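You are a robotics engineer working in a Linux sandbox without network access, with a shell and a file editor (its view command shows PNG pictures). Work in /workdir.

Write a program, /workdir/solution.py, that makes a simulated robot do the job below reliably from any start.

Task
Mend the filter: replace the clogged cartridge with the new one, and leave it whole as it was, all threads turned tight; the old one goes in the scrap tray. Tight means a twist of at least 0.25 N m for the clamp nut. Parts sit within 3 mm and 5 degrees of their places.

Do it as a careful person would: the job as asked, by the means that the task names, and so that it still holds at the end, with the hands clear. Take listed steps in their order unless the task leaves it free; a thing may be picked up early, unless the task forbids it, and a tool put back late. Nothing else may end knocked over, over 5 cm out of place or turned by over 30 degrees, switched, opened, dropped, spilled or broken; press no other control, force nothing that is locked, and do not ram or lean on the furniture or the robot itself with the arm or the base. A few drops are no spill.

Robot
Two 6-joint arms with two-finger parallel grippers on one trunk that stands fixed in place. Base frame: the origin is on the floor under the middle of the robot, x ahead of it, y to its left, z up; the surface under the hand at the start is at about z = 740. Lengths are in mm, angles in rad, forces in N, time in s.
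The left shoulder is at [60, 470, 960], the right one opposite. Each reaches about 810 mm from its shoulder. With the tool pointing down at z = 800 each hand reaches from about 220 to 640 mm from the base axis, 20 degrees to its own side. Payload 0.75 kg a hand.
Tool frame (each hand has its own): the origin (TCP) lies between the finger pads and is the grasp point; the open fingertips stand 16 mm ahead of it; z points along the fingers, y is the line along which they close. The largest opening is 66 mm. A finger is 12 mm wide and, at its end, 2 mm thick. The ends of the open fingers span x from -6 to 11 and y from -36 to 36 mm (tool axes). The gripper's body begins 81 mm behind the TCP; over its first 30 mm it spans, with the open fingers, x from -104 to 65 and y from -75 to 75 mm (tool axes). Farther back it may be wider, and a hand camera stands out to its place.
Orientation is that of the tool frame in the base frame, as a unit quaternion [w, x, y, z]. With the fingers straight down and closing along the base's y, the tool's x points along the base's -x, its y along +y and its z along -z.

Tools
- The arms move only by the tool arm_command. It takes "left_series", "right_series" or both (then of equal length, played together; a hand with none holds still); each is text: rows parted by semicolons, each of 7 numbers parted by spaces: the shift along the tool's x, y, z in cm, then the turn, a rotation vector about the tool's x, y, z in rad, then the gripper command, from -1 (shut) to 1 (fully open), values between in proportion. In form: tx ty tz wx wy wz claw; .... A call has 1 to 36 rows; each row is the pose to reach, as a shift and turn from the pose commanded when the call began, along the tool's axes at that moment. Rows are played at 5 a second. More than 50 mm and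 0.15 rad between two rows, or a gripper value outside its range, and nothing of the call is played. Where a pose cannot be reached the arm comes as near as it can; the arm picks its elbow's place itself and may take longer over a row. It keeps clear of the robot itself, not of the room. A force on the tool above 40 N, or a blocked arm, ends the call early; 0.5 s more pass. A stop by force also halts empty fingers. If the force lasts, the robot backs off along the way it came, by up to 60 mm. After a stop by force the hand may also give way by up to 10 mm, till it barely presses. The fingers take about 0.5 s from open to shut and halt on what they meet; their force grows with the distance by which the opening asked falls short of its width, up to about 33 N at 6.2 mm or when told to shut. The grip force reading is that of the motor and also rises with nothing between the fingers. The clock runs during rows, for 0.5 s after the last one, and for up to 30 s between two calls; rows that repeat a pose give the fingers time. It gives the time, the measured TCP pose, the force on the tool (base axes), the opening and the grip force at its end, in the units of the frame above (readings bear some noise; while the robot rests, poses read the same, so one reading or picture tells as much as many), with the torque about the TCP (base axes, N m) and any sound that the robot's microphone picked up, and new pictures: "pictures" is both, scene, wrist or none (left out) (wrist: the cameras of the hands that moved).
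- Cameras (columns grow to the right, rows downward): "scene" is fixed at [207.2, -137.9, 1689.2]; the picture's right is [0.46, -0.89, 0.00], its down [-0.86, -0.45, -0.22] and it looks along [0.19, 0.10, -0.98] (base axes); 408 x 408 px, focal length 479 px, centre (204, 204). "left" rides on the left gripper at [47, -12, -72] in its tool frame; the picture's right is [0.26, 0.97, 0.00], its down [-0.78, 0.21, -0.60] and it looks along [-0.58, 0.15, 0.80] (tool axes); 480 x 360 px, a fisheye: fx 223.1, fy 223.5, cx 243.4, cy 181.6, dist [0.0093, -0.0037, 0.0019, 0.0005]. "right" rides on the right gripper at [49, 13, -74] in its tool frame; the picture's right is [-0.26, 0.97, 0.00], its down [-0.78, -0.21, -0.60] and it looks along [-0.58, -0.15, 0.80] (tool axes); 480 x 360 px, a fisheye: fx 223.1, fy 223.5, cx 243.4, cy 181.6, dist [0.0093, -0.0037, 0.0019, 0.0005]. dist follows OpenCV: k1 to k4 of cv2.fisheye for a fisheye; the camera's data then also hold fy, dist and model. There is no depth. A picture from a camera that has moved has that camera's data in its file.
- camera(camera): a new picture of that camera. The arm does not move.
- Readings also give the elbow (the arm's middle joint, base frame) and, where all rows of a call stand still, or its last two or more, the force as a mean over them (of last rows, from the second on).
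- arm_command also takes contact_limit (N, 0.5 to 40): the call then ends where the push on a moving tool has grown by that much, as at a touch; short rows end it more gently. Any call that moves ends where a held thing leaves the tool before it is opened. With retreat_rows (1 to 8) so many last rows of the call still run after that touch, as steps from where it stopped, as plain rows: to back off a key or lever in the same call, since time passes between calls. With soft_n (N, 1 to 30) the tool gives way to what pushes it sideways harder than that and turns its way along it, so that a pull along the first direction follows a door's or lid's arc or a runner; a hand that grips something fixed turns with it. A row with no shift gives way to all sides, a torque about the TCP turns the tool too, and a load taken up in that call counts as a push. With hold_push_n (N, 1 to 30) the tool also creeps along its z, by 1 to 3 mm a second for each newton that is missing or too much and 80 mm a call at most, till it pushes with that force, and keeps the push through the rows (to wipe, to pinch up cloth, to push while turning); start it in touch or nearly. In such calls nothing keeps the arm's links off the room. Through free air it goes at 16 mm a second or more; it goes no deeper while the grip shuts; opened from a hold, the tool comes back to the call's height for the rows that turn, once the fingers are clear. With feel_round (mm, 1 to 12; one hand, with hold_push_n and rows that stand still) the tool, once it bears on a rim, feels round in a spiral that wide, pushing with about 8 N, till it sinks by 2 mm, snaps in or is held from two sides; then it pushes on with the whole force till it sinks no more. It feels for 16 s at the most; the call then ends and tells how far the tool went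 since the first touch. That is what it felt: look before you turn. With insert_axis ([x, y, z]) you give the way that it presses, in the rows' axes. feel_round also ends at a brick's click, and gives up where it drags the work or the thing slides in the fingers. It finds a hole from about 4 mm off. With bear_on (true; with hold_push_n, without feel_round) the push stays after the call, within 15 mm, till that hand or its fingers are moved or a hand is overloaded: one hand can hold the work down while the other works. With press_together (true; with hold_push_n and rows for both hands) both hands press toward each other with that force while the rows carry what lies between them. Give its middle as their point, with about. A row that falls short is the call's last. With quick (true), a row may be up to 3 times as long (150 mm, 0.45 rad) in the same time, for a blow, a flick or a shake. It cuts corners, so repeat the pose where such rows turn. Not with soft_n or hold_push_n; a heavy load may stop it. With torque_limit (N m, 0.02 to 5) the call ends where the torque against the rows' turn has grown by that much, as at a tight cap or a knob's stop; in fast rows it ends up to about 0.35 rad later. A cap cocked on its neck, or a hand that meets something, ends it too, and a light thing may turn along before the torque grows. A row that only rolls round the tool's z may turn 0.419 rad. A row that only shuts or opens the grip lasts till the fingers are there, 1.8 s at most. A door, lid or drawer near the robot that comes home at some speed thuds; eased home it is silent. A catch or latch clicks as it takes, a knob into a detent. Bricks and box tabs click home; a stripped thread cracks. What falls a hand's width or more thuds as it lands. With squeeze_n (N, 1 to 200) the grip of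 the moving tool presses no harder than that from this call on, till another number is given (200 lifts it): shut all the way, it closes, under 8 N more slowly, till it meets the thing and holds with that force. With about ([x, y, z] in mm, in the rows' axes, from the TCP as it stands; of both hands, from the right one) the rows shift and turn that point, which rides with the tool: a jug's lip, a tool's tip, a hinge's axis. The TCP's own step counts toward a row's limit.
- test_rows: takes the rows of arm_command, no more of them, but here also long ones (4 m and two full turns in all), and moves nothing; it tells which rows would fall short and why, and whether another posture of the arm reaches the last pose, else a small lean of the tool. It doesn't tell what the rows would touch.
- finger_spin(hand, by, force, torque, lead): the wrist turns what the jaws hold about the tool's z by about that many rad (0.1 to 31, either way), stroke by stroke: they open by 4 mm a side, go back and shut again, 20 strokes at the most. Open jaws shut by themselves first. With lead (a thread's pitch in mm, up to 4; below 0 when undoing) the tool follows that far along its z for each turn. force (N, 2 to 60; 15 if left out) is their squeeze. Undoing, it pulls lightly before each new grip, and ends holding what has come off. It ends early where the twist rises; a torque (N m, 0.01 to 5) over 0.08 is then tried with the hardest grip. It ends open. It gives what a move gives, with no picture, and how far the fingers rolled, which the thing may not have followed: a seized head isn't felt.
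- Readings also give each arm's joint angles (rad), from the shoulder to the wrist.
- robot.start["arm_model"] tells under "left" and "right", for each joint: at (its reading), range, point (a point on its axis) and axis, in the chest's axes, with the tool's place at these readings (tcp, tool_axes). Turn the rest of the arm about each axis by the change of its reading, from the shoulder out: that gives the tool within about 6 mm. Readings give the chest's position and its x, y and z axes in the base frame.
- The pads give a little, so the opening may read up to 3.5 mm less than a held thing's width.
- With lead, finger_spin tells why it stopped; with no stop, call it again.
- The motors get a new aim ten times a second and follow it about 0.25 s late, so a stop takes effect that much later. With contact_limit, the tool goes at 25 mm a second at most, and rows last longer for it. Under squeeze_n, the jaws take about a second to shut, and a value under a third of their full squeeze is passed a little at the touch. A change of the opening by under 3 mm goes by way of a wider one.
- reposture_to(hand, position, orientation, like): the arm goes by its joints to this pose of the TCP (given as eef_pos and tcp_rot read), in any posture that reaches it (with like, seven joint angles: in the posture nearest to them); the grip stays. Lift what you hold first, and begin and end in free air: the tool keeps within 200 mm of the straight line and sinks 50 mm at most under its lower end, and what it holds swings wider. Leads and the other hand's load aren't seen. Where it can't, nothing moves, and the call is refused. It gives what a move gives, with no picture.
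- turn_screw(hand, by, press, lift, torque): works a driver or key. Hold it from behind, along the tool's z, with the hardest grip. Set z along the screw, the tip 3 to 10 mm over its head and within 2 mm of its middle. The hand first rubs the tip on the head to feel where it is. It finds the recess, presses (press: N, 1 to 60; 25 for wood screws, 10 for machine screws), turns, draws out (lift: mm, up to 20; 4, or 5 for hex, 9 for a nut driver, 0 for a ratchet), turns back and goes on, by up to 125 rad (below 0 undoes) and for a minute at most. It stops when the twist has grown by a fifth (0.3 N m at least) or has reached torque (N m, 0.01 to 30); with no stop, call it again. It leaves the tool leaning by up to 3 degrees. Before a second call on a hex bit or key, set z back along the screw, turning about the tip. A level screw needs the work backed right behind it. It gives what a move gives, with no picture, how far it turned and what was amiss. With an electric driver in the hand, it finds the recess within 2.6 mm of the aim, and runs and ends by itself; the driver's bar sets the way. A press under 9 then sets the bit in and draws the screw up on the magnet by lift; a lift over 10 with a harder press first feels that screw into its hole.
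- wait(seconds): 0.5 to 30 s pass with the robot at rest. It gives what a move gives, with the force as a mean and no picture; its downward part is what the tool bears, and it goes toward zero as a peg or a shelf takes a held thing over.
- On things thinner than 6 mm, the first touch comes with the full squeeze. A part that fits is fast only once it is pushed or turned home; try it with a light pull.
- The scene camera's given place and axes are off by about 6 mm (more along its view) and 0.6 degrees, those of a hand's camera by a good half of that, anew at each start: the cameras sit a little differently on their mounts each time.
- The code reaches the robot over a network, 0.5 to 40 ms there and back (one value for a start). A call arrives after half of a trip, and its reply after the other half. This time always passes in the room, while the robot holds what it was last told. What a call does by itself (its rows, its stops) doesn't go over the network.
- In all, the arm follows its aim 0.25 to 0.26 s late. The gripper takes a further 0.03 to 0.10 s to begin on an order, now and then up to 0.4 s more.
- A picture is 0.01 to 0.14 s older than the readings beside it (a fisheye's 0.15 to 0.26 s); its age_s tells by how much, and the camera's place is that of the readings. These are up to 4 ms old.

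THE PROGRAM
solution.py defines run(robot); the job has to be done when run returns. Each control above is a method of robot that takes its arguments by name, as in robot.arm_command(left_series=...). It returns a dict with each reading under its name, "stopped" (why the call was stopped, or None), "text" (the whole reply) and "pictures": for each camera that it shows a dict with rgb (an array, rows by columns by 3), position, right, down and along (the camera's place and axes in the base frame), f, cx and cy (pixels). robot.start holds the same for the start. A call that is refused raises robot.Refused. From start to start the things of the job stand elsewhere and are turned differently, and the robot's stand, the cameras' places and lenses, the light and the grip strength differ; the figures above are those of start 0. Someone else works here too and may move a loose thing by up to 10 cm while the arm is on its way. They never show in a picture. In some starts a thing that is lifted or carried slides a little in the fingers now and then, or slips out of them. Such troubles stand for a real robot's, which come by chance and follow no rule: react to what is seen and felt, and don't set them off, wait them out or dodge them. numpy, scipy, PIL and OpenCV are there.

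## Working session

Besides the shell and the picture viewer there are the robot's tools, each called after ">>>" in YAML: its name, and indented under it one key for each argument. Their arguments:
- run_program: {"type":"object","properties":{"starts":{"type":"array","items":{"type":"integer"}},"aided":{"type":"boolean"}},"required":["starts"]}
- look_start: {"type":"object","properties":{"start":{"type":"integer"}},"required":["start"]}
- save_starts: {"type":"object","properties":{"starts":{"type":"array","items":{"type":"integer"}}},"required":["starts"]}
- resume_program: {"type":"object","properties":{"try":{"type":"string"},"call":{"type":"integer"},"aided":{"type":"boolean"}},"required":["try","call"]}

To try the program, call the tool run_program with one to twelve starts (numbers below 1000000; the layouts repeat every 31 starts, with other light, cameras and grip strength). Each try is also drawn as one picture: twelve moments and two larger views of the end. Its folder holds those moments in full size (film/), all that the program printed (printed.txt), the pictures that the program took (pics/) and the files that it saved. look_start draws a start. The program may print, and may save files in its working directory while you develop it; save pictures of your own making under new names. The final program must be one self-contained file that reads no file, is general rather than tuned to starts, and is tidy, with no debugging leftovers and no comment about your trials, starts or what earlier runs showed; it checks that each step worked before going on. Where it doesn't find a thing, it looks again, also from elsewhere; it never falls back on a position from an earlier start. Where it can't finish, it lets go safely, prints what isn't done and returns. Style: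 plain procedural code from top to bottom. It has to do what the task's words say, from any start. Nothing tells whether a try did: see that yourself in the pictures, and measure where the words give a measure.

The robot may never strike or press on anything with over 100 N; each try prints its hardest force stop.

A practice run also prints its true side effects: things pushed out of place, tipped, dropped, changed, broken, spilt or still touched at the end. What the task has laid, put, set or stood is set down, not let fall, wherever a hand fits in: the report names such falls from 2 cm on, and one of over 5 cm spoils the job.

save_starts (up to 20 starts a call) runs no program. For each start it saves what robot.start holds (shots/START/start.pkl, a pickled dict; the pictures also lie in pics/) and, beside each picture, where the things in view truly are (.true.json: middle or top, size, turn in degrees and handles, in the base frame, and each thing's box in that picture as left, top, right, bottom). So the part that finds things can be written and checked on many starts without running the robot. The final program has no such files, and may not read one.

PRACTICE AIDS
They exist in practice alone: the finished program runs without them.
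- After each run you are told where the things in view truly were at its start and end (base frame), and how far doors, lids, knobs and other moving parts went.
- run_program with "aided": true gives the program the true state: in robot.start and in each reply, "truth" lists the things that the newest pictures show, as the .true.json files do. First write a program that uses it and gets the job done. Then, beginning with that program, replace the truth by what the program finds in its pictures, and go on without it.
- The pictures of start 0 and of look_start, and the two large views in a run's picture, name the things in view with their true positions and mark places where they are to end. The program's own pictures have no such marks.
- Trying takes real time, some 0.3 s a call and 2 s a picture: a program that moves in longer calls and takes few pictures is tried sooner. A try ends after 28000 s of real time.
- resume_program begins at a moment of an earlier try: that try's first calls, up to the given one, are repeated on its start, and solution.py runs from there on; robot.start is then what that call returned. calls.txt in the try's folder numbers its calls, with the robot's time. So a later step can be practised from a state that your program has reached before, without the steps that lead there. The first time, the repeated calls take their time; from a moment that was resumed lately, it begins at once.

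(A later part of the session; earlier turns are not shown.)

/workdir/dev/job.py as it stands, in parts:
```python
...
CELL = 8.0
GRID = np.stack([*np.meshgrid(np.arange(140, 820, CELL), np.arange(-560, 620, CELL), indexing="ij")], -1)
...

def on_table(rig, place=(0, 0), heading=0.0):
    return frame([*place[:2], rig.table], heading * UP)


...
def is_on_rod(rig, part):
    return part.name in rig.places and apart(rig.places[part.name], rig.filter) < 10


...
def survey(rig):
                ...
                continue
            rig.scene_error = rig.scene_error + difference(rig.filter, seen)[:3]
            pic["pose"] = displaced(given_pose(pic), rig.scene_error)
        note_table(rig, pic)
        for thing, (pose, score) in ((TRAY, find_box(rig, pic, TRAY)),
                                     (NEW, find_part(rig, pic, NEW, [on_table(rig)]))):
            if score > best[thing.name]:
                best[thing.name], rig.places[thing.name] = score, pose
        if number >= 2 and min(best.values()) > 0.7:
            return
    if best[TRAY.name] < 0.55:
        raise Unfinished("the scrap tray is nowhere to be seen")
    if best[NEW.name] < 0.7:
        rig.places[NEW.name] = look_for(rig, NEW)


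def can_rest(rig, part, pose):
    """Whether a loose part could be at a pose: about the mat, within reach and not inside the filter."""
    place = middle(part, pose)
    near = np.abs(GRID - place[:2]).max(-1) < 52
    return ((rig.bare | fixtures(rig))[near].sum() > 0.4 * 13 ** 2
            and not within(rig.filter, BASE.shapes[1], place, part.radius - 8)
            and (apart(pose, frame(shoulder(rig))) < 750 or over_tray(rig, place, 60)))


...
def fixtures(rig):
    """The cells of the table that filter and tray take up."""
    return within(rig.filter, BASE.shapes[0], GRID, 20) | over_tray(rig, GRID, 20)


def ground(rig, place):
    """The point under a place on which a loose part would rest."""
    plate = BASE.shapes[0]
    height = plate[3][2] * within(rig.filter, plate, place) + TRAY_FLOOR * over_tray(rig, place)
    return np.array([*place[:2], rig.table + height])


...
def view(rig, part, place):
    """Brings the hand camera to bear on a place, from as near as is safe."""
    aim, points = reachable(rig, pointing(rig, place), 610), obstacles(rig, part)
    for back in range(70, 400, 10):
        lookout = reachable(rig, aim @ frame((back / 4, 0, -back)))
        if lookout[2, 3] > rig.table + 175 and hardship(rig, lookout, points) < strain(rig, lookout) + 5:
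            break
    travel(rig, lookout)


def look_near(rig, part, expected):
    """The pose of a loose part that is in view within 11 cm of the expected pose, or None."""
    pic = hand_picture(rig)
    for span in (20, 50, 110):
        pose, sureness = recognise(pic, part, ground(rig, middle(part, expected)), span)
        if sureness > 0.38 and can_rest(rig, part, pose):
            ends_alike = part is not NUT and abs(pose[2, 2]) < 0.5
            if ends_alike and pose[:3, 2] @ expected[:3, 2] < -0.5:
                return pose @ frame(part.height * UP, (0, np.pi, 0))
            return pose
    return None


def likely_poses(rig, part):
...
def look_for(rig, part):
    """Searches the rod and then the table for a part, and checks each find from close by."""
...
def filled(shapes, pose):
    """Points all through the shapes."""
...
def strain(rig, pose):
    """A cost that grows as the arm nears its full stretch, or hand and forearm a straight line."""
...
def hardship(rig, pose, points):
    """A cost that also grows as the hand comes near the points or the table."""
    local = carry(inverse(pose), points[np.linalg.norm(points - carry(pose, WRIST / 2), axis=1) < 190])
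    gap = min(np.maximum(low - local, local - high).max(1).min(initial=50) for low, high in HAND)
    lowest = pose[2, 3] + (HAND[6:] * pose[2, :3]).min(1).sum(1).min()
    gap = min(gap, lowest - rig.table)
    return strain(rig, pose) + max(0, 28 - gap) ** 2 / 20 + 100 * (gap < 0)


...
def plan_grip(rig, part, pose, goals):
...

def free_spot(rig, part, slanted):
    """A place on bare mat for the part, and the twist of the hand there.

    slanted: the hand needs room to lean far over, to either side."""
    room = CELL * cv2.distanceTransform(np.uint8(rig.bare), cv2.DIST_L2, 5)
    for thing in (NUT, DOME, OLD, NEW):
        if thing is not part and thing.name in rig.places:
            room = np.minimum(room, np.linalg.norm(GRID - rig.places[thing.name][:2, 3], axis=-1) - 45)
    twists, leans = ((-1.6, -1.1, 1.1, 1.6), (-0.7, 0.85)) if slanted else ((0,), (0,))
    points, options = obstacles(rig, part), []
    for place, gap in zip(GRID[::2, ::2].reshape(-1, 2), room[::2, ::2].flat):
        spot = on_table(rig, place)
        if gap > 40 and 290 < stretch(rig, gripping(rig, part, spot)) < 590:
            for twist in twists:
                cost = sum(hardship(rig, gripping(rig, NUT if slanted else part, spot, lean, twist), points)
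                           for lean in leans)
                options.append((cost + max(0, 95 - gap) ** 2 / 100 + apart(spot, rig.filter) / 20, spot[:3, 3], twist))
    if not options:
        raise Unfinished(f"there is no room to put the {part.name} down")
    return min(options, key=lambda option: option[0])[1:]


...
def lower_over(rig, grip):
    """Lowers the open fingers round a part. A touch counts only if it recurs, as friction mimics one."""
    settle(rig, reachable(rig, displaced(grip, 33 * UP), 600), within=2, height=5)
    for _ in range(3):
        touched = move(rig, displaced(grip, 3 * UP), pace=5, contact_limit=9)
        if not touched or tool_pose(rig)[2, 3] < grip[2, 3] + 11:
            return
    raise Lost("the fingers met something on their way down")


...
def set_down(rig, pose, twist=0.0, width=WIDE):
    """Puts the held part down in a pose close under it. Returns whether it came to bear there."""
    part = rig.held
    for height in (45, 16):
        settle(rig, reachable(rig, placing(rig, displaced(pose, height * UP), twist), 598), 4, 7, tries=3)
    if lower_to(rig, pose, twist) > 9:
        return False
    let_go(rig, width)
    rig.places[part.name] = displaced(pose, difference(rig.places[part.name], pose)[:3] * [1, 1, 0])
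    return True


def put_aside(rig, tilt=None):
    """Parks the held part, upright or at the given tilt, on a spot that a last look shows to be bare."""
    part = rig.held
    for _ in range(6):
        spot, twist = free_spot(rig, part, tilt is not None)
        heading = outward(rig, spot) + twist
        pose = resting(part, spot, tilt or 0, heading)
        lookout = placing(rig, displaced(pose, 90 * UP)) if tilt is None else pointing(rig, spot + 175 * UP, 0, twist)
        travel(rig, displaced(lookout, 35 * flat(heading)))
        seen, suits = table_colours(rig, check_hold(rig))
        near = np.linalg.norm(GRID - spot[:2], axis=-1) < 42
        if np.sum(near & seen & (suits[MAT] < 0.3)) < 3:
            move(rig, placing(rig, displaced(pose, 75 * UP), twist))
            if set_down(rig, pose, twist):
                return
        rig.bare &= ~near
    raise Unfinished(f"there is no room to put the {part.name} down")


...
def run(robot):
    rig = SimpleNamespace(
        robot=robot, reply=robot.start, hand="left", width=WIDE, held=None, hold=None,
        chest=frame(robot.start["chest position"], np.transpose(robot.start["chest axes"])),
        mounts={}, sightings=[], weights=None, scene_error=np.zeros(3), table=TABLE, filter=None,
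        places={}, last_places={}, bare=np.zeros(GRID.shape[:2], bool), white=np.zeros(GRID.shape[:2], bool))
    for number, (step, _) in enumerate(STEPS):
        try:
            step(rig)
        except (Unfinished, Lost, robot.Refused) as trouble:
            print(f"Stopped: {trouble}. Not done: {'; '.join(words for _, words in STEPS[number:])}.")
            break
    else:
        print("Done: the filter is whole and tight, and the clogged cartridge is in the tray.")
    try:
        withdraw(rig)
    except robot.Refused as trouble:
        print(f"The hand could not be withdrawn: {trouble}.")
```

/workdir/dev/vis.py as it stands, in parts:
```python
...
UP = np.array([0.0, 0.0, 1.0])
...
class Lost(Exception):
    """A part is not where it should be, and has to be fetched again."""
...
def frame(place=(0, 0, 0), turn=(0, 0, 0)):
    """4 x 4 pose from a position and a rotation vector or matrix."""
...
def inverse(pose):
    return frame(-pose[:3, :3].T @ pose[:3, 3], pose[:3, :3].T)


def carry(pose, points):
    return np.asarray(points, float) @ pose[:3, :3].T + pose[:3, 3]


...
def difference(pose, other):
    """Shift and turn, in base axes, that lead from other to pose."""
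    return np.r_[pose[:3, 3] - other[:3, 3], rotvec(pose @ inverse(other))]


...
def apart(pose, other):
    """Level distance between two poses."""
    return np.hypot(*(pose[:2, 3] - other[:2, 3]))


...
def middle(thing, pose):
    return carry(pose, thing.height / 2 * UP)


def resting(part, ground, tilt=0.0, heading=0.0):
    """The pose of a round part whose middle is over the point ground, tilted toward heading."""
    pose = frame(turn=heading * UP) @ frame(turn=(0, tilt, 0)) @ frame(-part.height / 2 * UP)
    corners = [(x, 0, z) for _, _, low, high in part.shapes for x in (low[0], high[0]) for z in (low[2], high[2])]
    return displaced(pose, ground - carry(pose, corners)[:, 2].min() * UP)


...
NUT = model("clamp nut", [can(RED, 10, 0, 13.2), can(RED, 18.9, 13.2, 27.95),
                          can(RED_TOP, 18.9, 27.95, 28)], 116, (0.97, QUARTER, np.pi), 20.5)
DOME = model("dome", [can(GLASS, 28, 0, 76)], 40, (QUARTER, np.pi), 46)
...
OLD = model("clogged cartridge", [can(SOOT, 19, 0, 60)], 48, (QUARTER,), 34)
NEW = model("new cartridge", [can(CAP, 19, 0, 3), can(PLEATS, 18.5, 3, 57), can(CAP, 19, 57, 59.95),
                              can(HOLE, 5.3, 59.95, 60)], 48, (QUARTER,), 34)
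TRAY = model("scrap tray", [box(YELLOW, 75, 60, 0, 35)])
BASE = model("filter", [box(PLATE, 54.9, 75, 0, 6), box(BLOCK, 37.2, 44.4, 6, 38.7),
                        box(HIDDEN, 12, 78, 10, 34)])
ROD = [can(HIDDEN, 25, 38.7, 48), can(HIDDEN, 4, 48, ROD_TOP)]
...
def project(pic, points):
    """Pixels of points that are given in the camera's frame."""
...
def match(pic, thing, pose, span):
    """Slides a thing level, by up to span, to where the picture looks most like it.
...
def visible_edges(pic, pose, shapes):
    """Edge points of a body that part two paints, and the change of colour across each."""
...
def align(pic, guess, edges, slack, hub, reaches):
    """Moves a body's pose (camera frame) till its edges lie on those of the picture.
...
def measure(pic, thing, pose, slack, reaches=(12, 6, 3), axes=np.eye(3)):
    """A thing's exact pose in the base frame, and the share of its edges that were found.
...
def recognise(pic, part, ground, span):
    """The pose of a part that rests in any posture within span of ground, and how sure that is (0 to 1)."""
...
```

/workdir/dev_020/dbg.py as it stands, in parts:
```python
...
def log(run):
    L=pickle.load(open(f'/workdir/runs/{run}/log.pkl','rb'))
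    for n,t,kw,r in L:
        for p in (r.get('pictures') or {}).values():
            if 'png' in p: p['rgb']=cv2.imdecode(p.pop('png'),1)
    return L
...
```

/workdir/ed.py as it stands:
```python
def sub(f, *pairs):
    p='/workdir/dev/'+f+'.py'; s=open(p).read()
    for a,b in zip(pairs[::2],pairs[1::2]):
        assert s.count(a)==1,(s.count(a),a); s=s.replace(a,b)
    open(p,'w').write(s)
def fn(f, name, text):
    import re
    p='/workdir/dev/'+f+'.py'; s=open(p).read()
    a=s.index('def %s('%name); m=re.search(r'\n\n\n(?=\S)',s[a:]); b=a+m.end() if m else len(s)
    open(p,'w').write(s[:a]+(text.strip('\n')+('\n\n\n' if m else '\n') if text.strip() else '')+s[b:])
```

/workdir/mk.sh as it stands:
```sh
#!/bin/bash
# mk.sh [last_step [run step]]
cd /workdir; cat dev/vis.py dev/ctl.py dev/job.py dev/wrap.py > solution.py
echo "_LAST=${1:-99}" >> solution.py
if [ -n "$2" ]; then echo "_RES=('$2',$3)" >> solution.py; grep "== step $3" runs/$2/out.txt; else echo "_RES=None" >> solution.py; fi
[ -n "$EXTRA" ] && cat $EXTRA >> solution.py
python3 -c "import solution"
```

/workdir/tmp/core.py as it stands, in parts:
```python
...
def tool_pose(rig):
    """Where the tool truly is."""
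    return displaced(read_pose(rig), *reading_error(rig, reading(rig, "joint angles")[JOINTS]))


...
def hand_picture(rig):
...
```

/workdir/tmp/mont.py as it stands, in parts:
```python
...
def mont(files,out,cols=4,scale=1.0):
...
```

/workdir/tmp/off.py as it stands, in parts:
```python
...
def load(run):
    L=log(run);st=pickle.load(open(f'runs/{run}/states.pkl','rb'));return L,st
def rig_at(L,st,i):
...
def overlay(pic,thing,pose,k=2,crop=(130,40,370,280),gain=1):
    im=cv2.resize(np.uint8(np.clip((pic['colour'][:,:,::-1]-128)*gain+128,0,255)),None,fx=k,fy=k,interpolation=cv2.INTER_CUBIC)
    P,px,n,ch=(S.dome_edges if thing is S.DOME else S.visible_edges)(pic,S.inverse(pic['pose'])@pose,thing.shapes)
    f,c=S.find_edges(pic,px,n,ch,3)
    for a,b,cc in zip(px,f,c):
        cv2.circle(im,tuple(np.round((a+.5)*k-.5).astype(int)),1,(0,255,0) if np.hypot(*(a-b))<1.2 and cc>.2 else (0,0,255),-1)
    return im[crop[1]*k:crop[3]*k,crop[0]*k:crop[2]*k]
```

View /workdir/tmp/a.png

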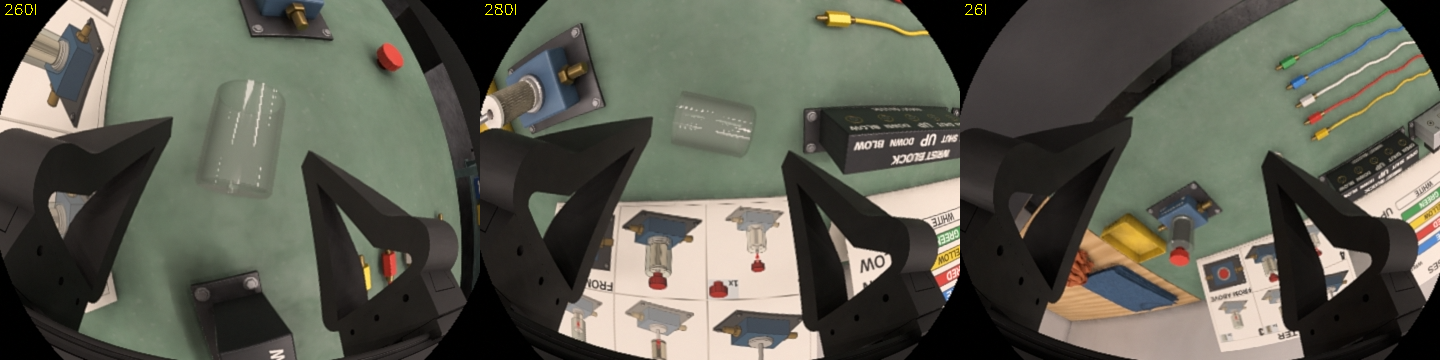

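```bash
cd /workdir && cat > tmp/t14.py <<'EOF'
from off import *
np.set_printoptions(precision=1,suppress=True);ims=[]
for run,idx in (('023_start100',None),('023_start126',None),('022_start97',None)):
    L,st=load(run)
    for i in st:
        if i<100 or not any(k in L[i][1] for k in('look_near','look_again')): continue
        rig,pic,W,T=rig_at(L,st,i);t=T.get('filter dome')
        if not t or t['tilt']==90 or t['centre'][2]>790: continue
        c=S.carry(S.inverse(W),t['centre'])
        if np.hypot(*(c-S.tool_pose(rig)[:3,3])[:2])>60: continue
        o=[]
        for tilt in (0,np.pi):
            g,sc=S.match(pic,S.DOME,S.resting(S.DOME,S.ground(rig,c),tilt),10)
            p,s=S.measure(pic,S.DOME,g,S.RESTING);o.append('%.2f (%.1f)'%(s,np.linalg.norm(S.middle(S.DOME,p)-c)))
        q=dict(pic,colour=121*pic['colour']/(pic['colour'].mean(-1,keepdims=True)+1))
        p2,s=S.align(q,S.inverse(pic['pose'])@g,lambda p:S.visible_edges(q,p,S.DOME.shapes),S.RESTING,S.frame(38*S.UP,g[:3,:3].T),(12,6,3))
        print(run,i,t['tilt'],'%.2f'%sc,*o,'hue %.2f (%.1f)'%(s,np.linalg.norm(S.middle(S.DOME,pic['pose']@p2)-c)))
        u,v=np.clip(S.project(pic,S.carry(S.inverse(pic['pose']),c)).astype(int),80,[400,280])
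        if run[-3:]=='100' and i>210: ims.append(overlay(pic,S.DOME,p,2,(u-80,v-80,u+80,v+80),2))
mont(ims[:6],'tmp/a.png',3,1)
EOF
python3 tmp/t14.py
```

```text
023_start100 122 0 0.92 0.74 (0.5) 0.18 (3.9) hue 0.85 (0.8)
023_start100 211 0 0.94 0.70 (0.6) 0.19 (4.0) hue 0.74 (1.2)
023_start100 216 0 0.82 0.71 (0.3) 0.26 (4.1) hue 0.85 (1.0)
023_start100 291 180 0.79 0.30 (0.2) 0.50 (0.4) hue 0.79 (0.5)
023_start100 297 180 0.64 0.11 (11.1) 0.18 (3.1) hue 0.11 (8.4)
023_start100 305 180 0.70 0.26 (2.8) 0.54 (1.3) hue 0.82 (0.9)
023_start100 316 180 0.69 0.30 (2.9) 0.57 (1.2) hue 0.84 (0.8)
023_start126 125 0 0.95 0.75 (2.0) 0.39 (1.8) hue 0.91 (1.4)
023_start126 190 0 0.96 0.75 (1.8) 0.42 (2.7) hue 0.75 (1.4)
023_start126 198 0 0.89 0.71 (1.9) 0.46 (1.5) hue 0.92 (1.3)
023_start126 213 0 0.95 0.66 (1.8) 0.27 (4.2) hue 0.79 (1.8)
023_start126 216 0 0.95 0.81 (2.0) 0.43 (2.8) hue 0.87 (1.8)
023_start126 221 0 0.86 0.71 (1.8) 0.48 (1.9) hue 0.94 (2.0)
022_start97 227 0 0.95 0.73 (2.0) 0.38 (2.9) hue 0.97 (2.7)
022_start97 318 0 0.96 0.78 (1.4) 0.30 (2.5) hue 0.88 (1.9)
022_start97 323 0 0.84 0.64 (2.8) 0.43 (3.8) hue 0.86 (2.6)
022_start97 339 0 0.97 0.64 (0.8) 0.36 (2.2) hue 0.79 (2.1)
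022_start97 342 0 0.95 0.75 (0.7) 0.33 (1.3) hue 0.91 (1.3)
022_start97 347 0 0.85 0.74 (1.6) 0.47 (2.7) hue 0.82 (2.0)
```

View /workdir/tmp/a.png

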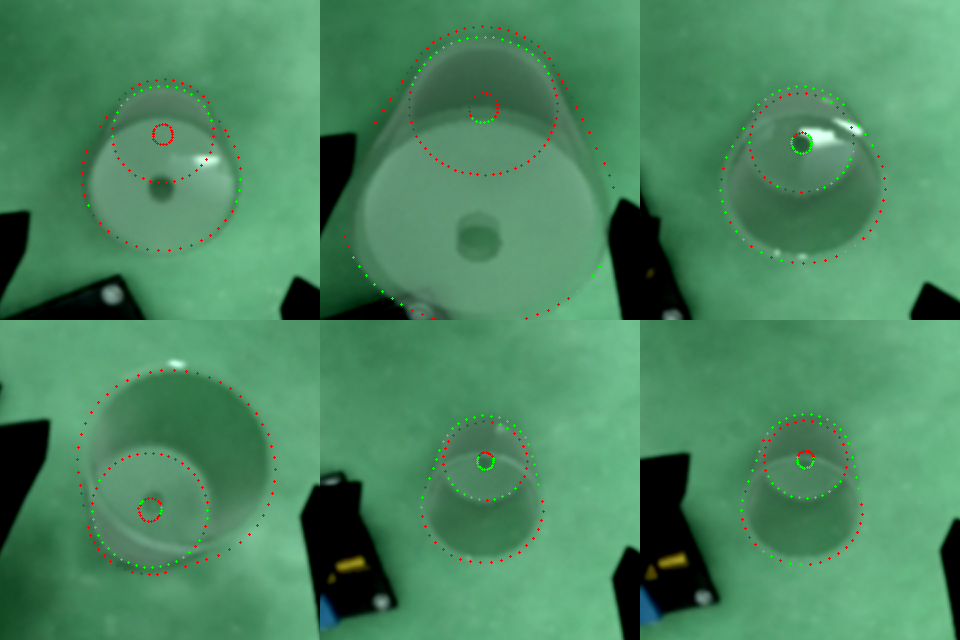

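```bash
cd /workdir && cat > tmp/e10.py <<'EOF'
import sys; sys.path.insert(0,'.')
from ed import *
V,C,J='vis','ctl','job'
fn(J,'look_near','''def look_near(rig, part, expected):
    """The pose of a loose part that is in view within 11 cm of the expected pose, or None.

    Where a toppled part's ends look alike, its foot is taken to be the end nearer to the expected foot."""
    pic = hand_picture(rig)
    for span in (20, 50, 110):
        pose, sureness = recognise(pic, part, ground(rig, middle(part, expected)), span)
        if sureness > 0.36 and can_rest(rig, part, pose):
            flipped = pose @ frame(part.height * UP, (0, np.pi, 0))
            ends_alike = part is not NUT and abs(pose[2, 2]) < 0.5
            return flipped if ends_alike and apart(flipped, expected) < apart(pose, expected) else pose
    return None
''')
fn(J,'obstacles','''def patches(cells, width):
    """Those of the marked cells that lie in patches at least so many cells wide."""
    disc = cv2.getStructuringElement(cv2.MORPH_ELLIPSE, (width, width))
    return cv2.morphologyEx(np.uint8(cells), cv2.MORPH_OPEN, disc) > 0


def obstacles(rig, part):
    """Points of all that the hand must keep off while it handles this part.

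    Large white patches are standing cards that slope up from their foot; other patches are taken for blocks."""
    taken = patches(~rig.bare & ~fixtures(rig), 5)
    card = patches(taken, 7) & (cv2.blur(np.float32(rig.white & taken), (9, 9)) > 0.3)
    depth = CELL * cv2.distanceTransform(np.uint8(card), cv2.DIST_L2, 5)
    by_card = cv2.blur(np.float32(card), (7, 7)) > 0.01
    tops = np.dstack([GRID, rig.table + np.where(by_card, np.minimum(2.9 * depth, 265), 70)])[taken]
    if is_on_rod(rig, part):
        return tops
    points = [tops, filled([*BASE.shapes, *ROD], rig.filter)]
    points += [filled(thing.shapes, rig.places[thing.name]) for thing in (TRAY, NUT, DOME, OLD, NEW)
               if thing is not part and thing.name in rig.places]
    return np.concatenate(points)
''')
sub(J,'''        if number >= 2 and min(best.values()) > 0.7:
            return
''','''        if number >= 2 and min(best.values()) > 0.7:
            break
''','''        rig.places[NEW.name] = look_for(rig, NEW)
''','''        rig.places[NEW.name] = look_for(rig, NEW)
    rig.bare |= (distances(middle(NEW, rig.places[NEW.name])) < 32) & ~fixtures(rig)
''','''def on_table(rig''','''def distances(place):
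    """How far each cell of the table is from a place."""
    return np.linalg.norm(GRID - place[:2], axis=-1)


def on_table(rig''','''    near = np.abs(GRID - place[:2]).max(-1) < 52
    return ((rig.bare | fixtures(rig))[near].sum() > 0.4 * 13 ** 2
''','''    return (np.sum((rig.bare | fixtures(rig)) & (distances(place) < 60)) * CELL ** 2 > 4500
''','np.linalg.norm(GRID - rig.places[thing.name][:2, 3], axis=-1) - 45','distances(rig.places[thing.name][:3, 3]) - 45',
'''def free_spot(rig, part, slanted):
    """A place on bare mat for the part, and the twist of the hand there.

    slanted: the hand needs room to lean far over, to either side."""
    room = CELL * cv2.distanceTransform(np.uint8(rig.bare), cv2.DIST_L2, 5)''','''def free_spot(rig, part, free, slanted):
    """A place for the part among the free cells of the table, and the twist of the hand there.

    slanted: the hand needs room to lean far over, to either side."""
    room = CELL * cv2.distanceTransform(np.uint8(free), cv2.DIST_L2, 5)''',
'''    part = rig.held
    for _ in range(6):
        spot, twist = free_spot(rig, part, tilt is not None)''','''    part, free = rig.held, rig.bare.copy()
    for _ in range(6):
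        spot, twist = free_spot(rig, part, free, tilt is not None)''',
'near = np.linalg.norm(GRID - spot[:2], axis=-1) < 42','near = distances(spot) < 42','        rig.bare &= ~near\n','        free &= ~near\n',
'''    """A cost that also grows as the hand comes near the points or the table."""''','''    """A cost that also grows as the hand comes near the points, the table or a pose that proved blocked."""''',
'''    return strain(rig, pose) + max(0, 28 - gap) ** 2 / 20 + 100 * (gap < 0)''','''    blocked = sum(np.linalg.norm(difference(pose, other) / [40, 40, 40, 0.5, 0.5, 0.5]) < 1 for other in rig.blocked)
    return strain(rig, pose) + max(0, 28 - gap) ** 2 / 20 + 100 * (gap < 0) + 30 * blocked''',
'''    raise Lost("the fingers met something on their way down")''','''    rig.blocked.append(grip)
    raise Lost("the hand met something on its way down")''',
'places={}, last_places={}, bare=','places={}, last_places={}, blocked=[],\n        bare=')
EOF
python3 tmp/e10.py && ./mk.sh && cat > tmp/t15.py <<'EOF'
from off import *
ims=[]
for r in ['023_start103','023_start124','023_start100','022_start94','022_start102','022_start104','022_start98','020_start6']:
    L=pickle.load(open('runs/'+r+'/log.pkl','rb'));ck=pickle.load(open('runs/'+r+'/ck.pkl','rb'))
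    rig=SimpleNamespace(**pickle.loads(ck[1][1]));rig.robot=SimpleNamespace(start=L[0][3]);rig.blocked=[]
    rig.bare |= (S.distances(S.middle(S.NEW, rig.places[S.NEW.name])) < 32) & ~S.fixtures(rig)
    P=S.obstacles(rig,S.NUT);H=np.zeros(S.GRID.shape[:2])
    ij=np.clip(np.round((P[:,:2]-S.GRID[0,0])/8).astype(int),0,np.array(H.shape)-1);np.maximum.at(H,(ij[:,0],ij[:,1]),P[:,2]-rig.table)
    im=cv2.applyColorMap(np.uint8(np.clip(H,0,255)),cv2.COLORMAP_JET);im[H==0]=90;im[(H==0)&rig.bare]=255
    for sl,c in((0,(0,0,255)),(1,(255,0,255))):
        s,t=S.free_spot(rig,S.NUT,rig.bare,sl);i,j=np.round((s[:2]-S.GRID[0,0])/8).astype(int);cv2.circle(im,(j,i),2,c,-1)
    g=S.plan_grip(rig,S.NEW,rig.places[S.NEW.name],[]);print(r,round(S.hardship(rig,g,S.obstacles(rig,S.NEW))),end='; ')
    ims.append(cv2.resize(im[::-1,::-1],None,fx=2,fy=2,interpolation=0))
mont(ims,'tmp/a.png',4,1)
EOF
python3 tmp/t15.py
```

```text
023_start103 0; 023_start124 0; 023_start100 0; 022_start94 0; 022_start102 0; 022_start104 0; 022_start98 2; 020_start6 6; 
```

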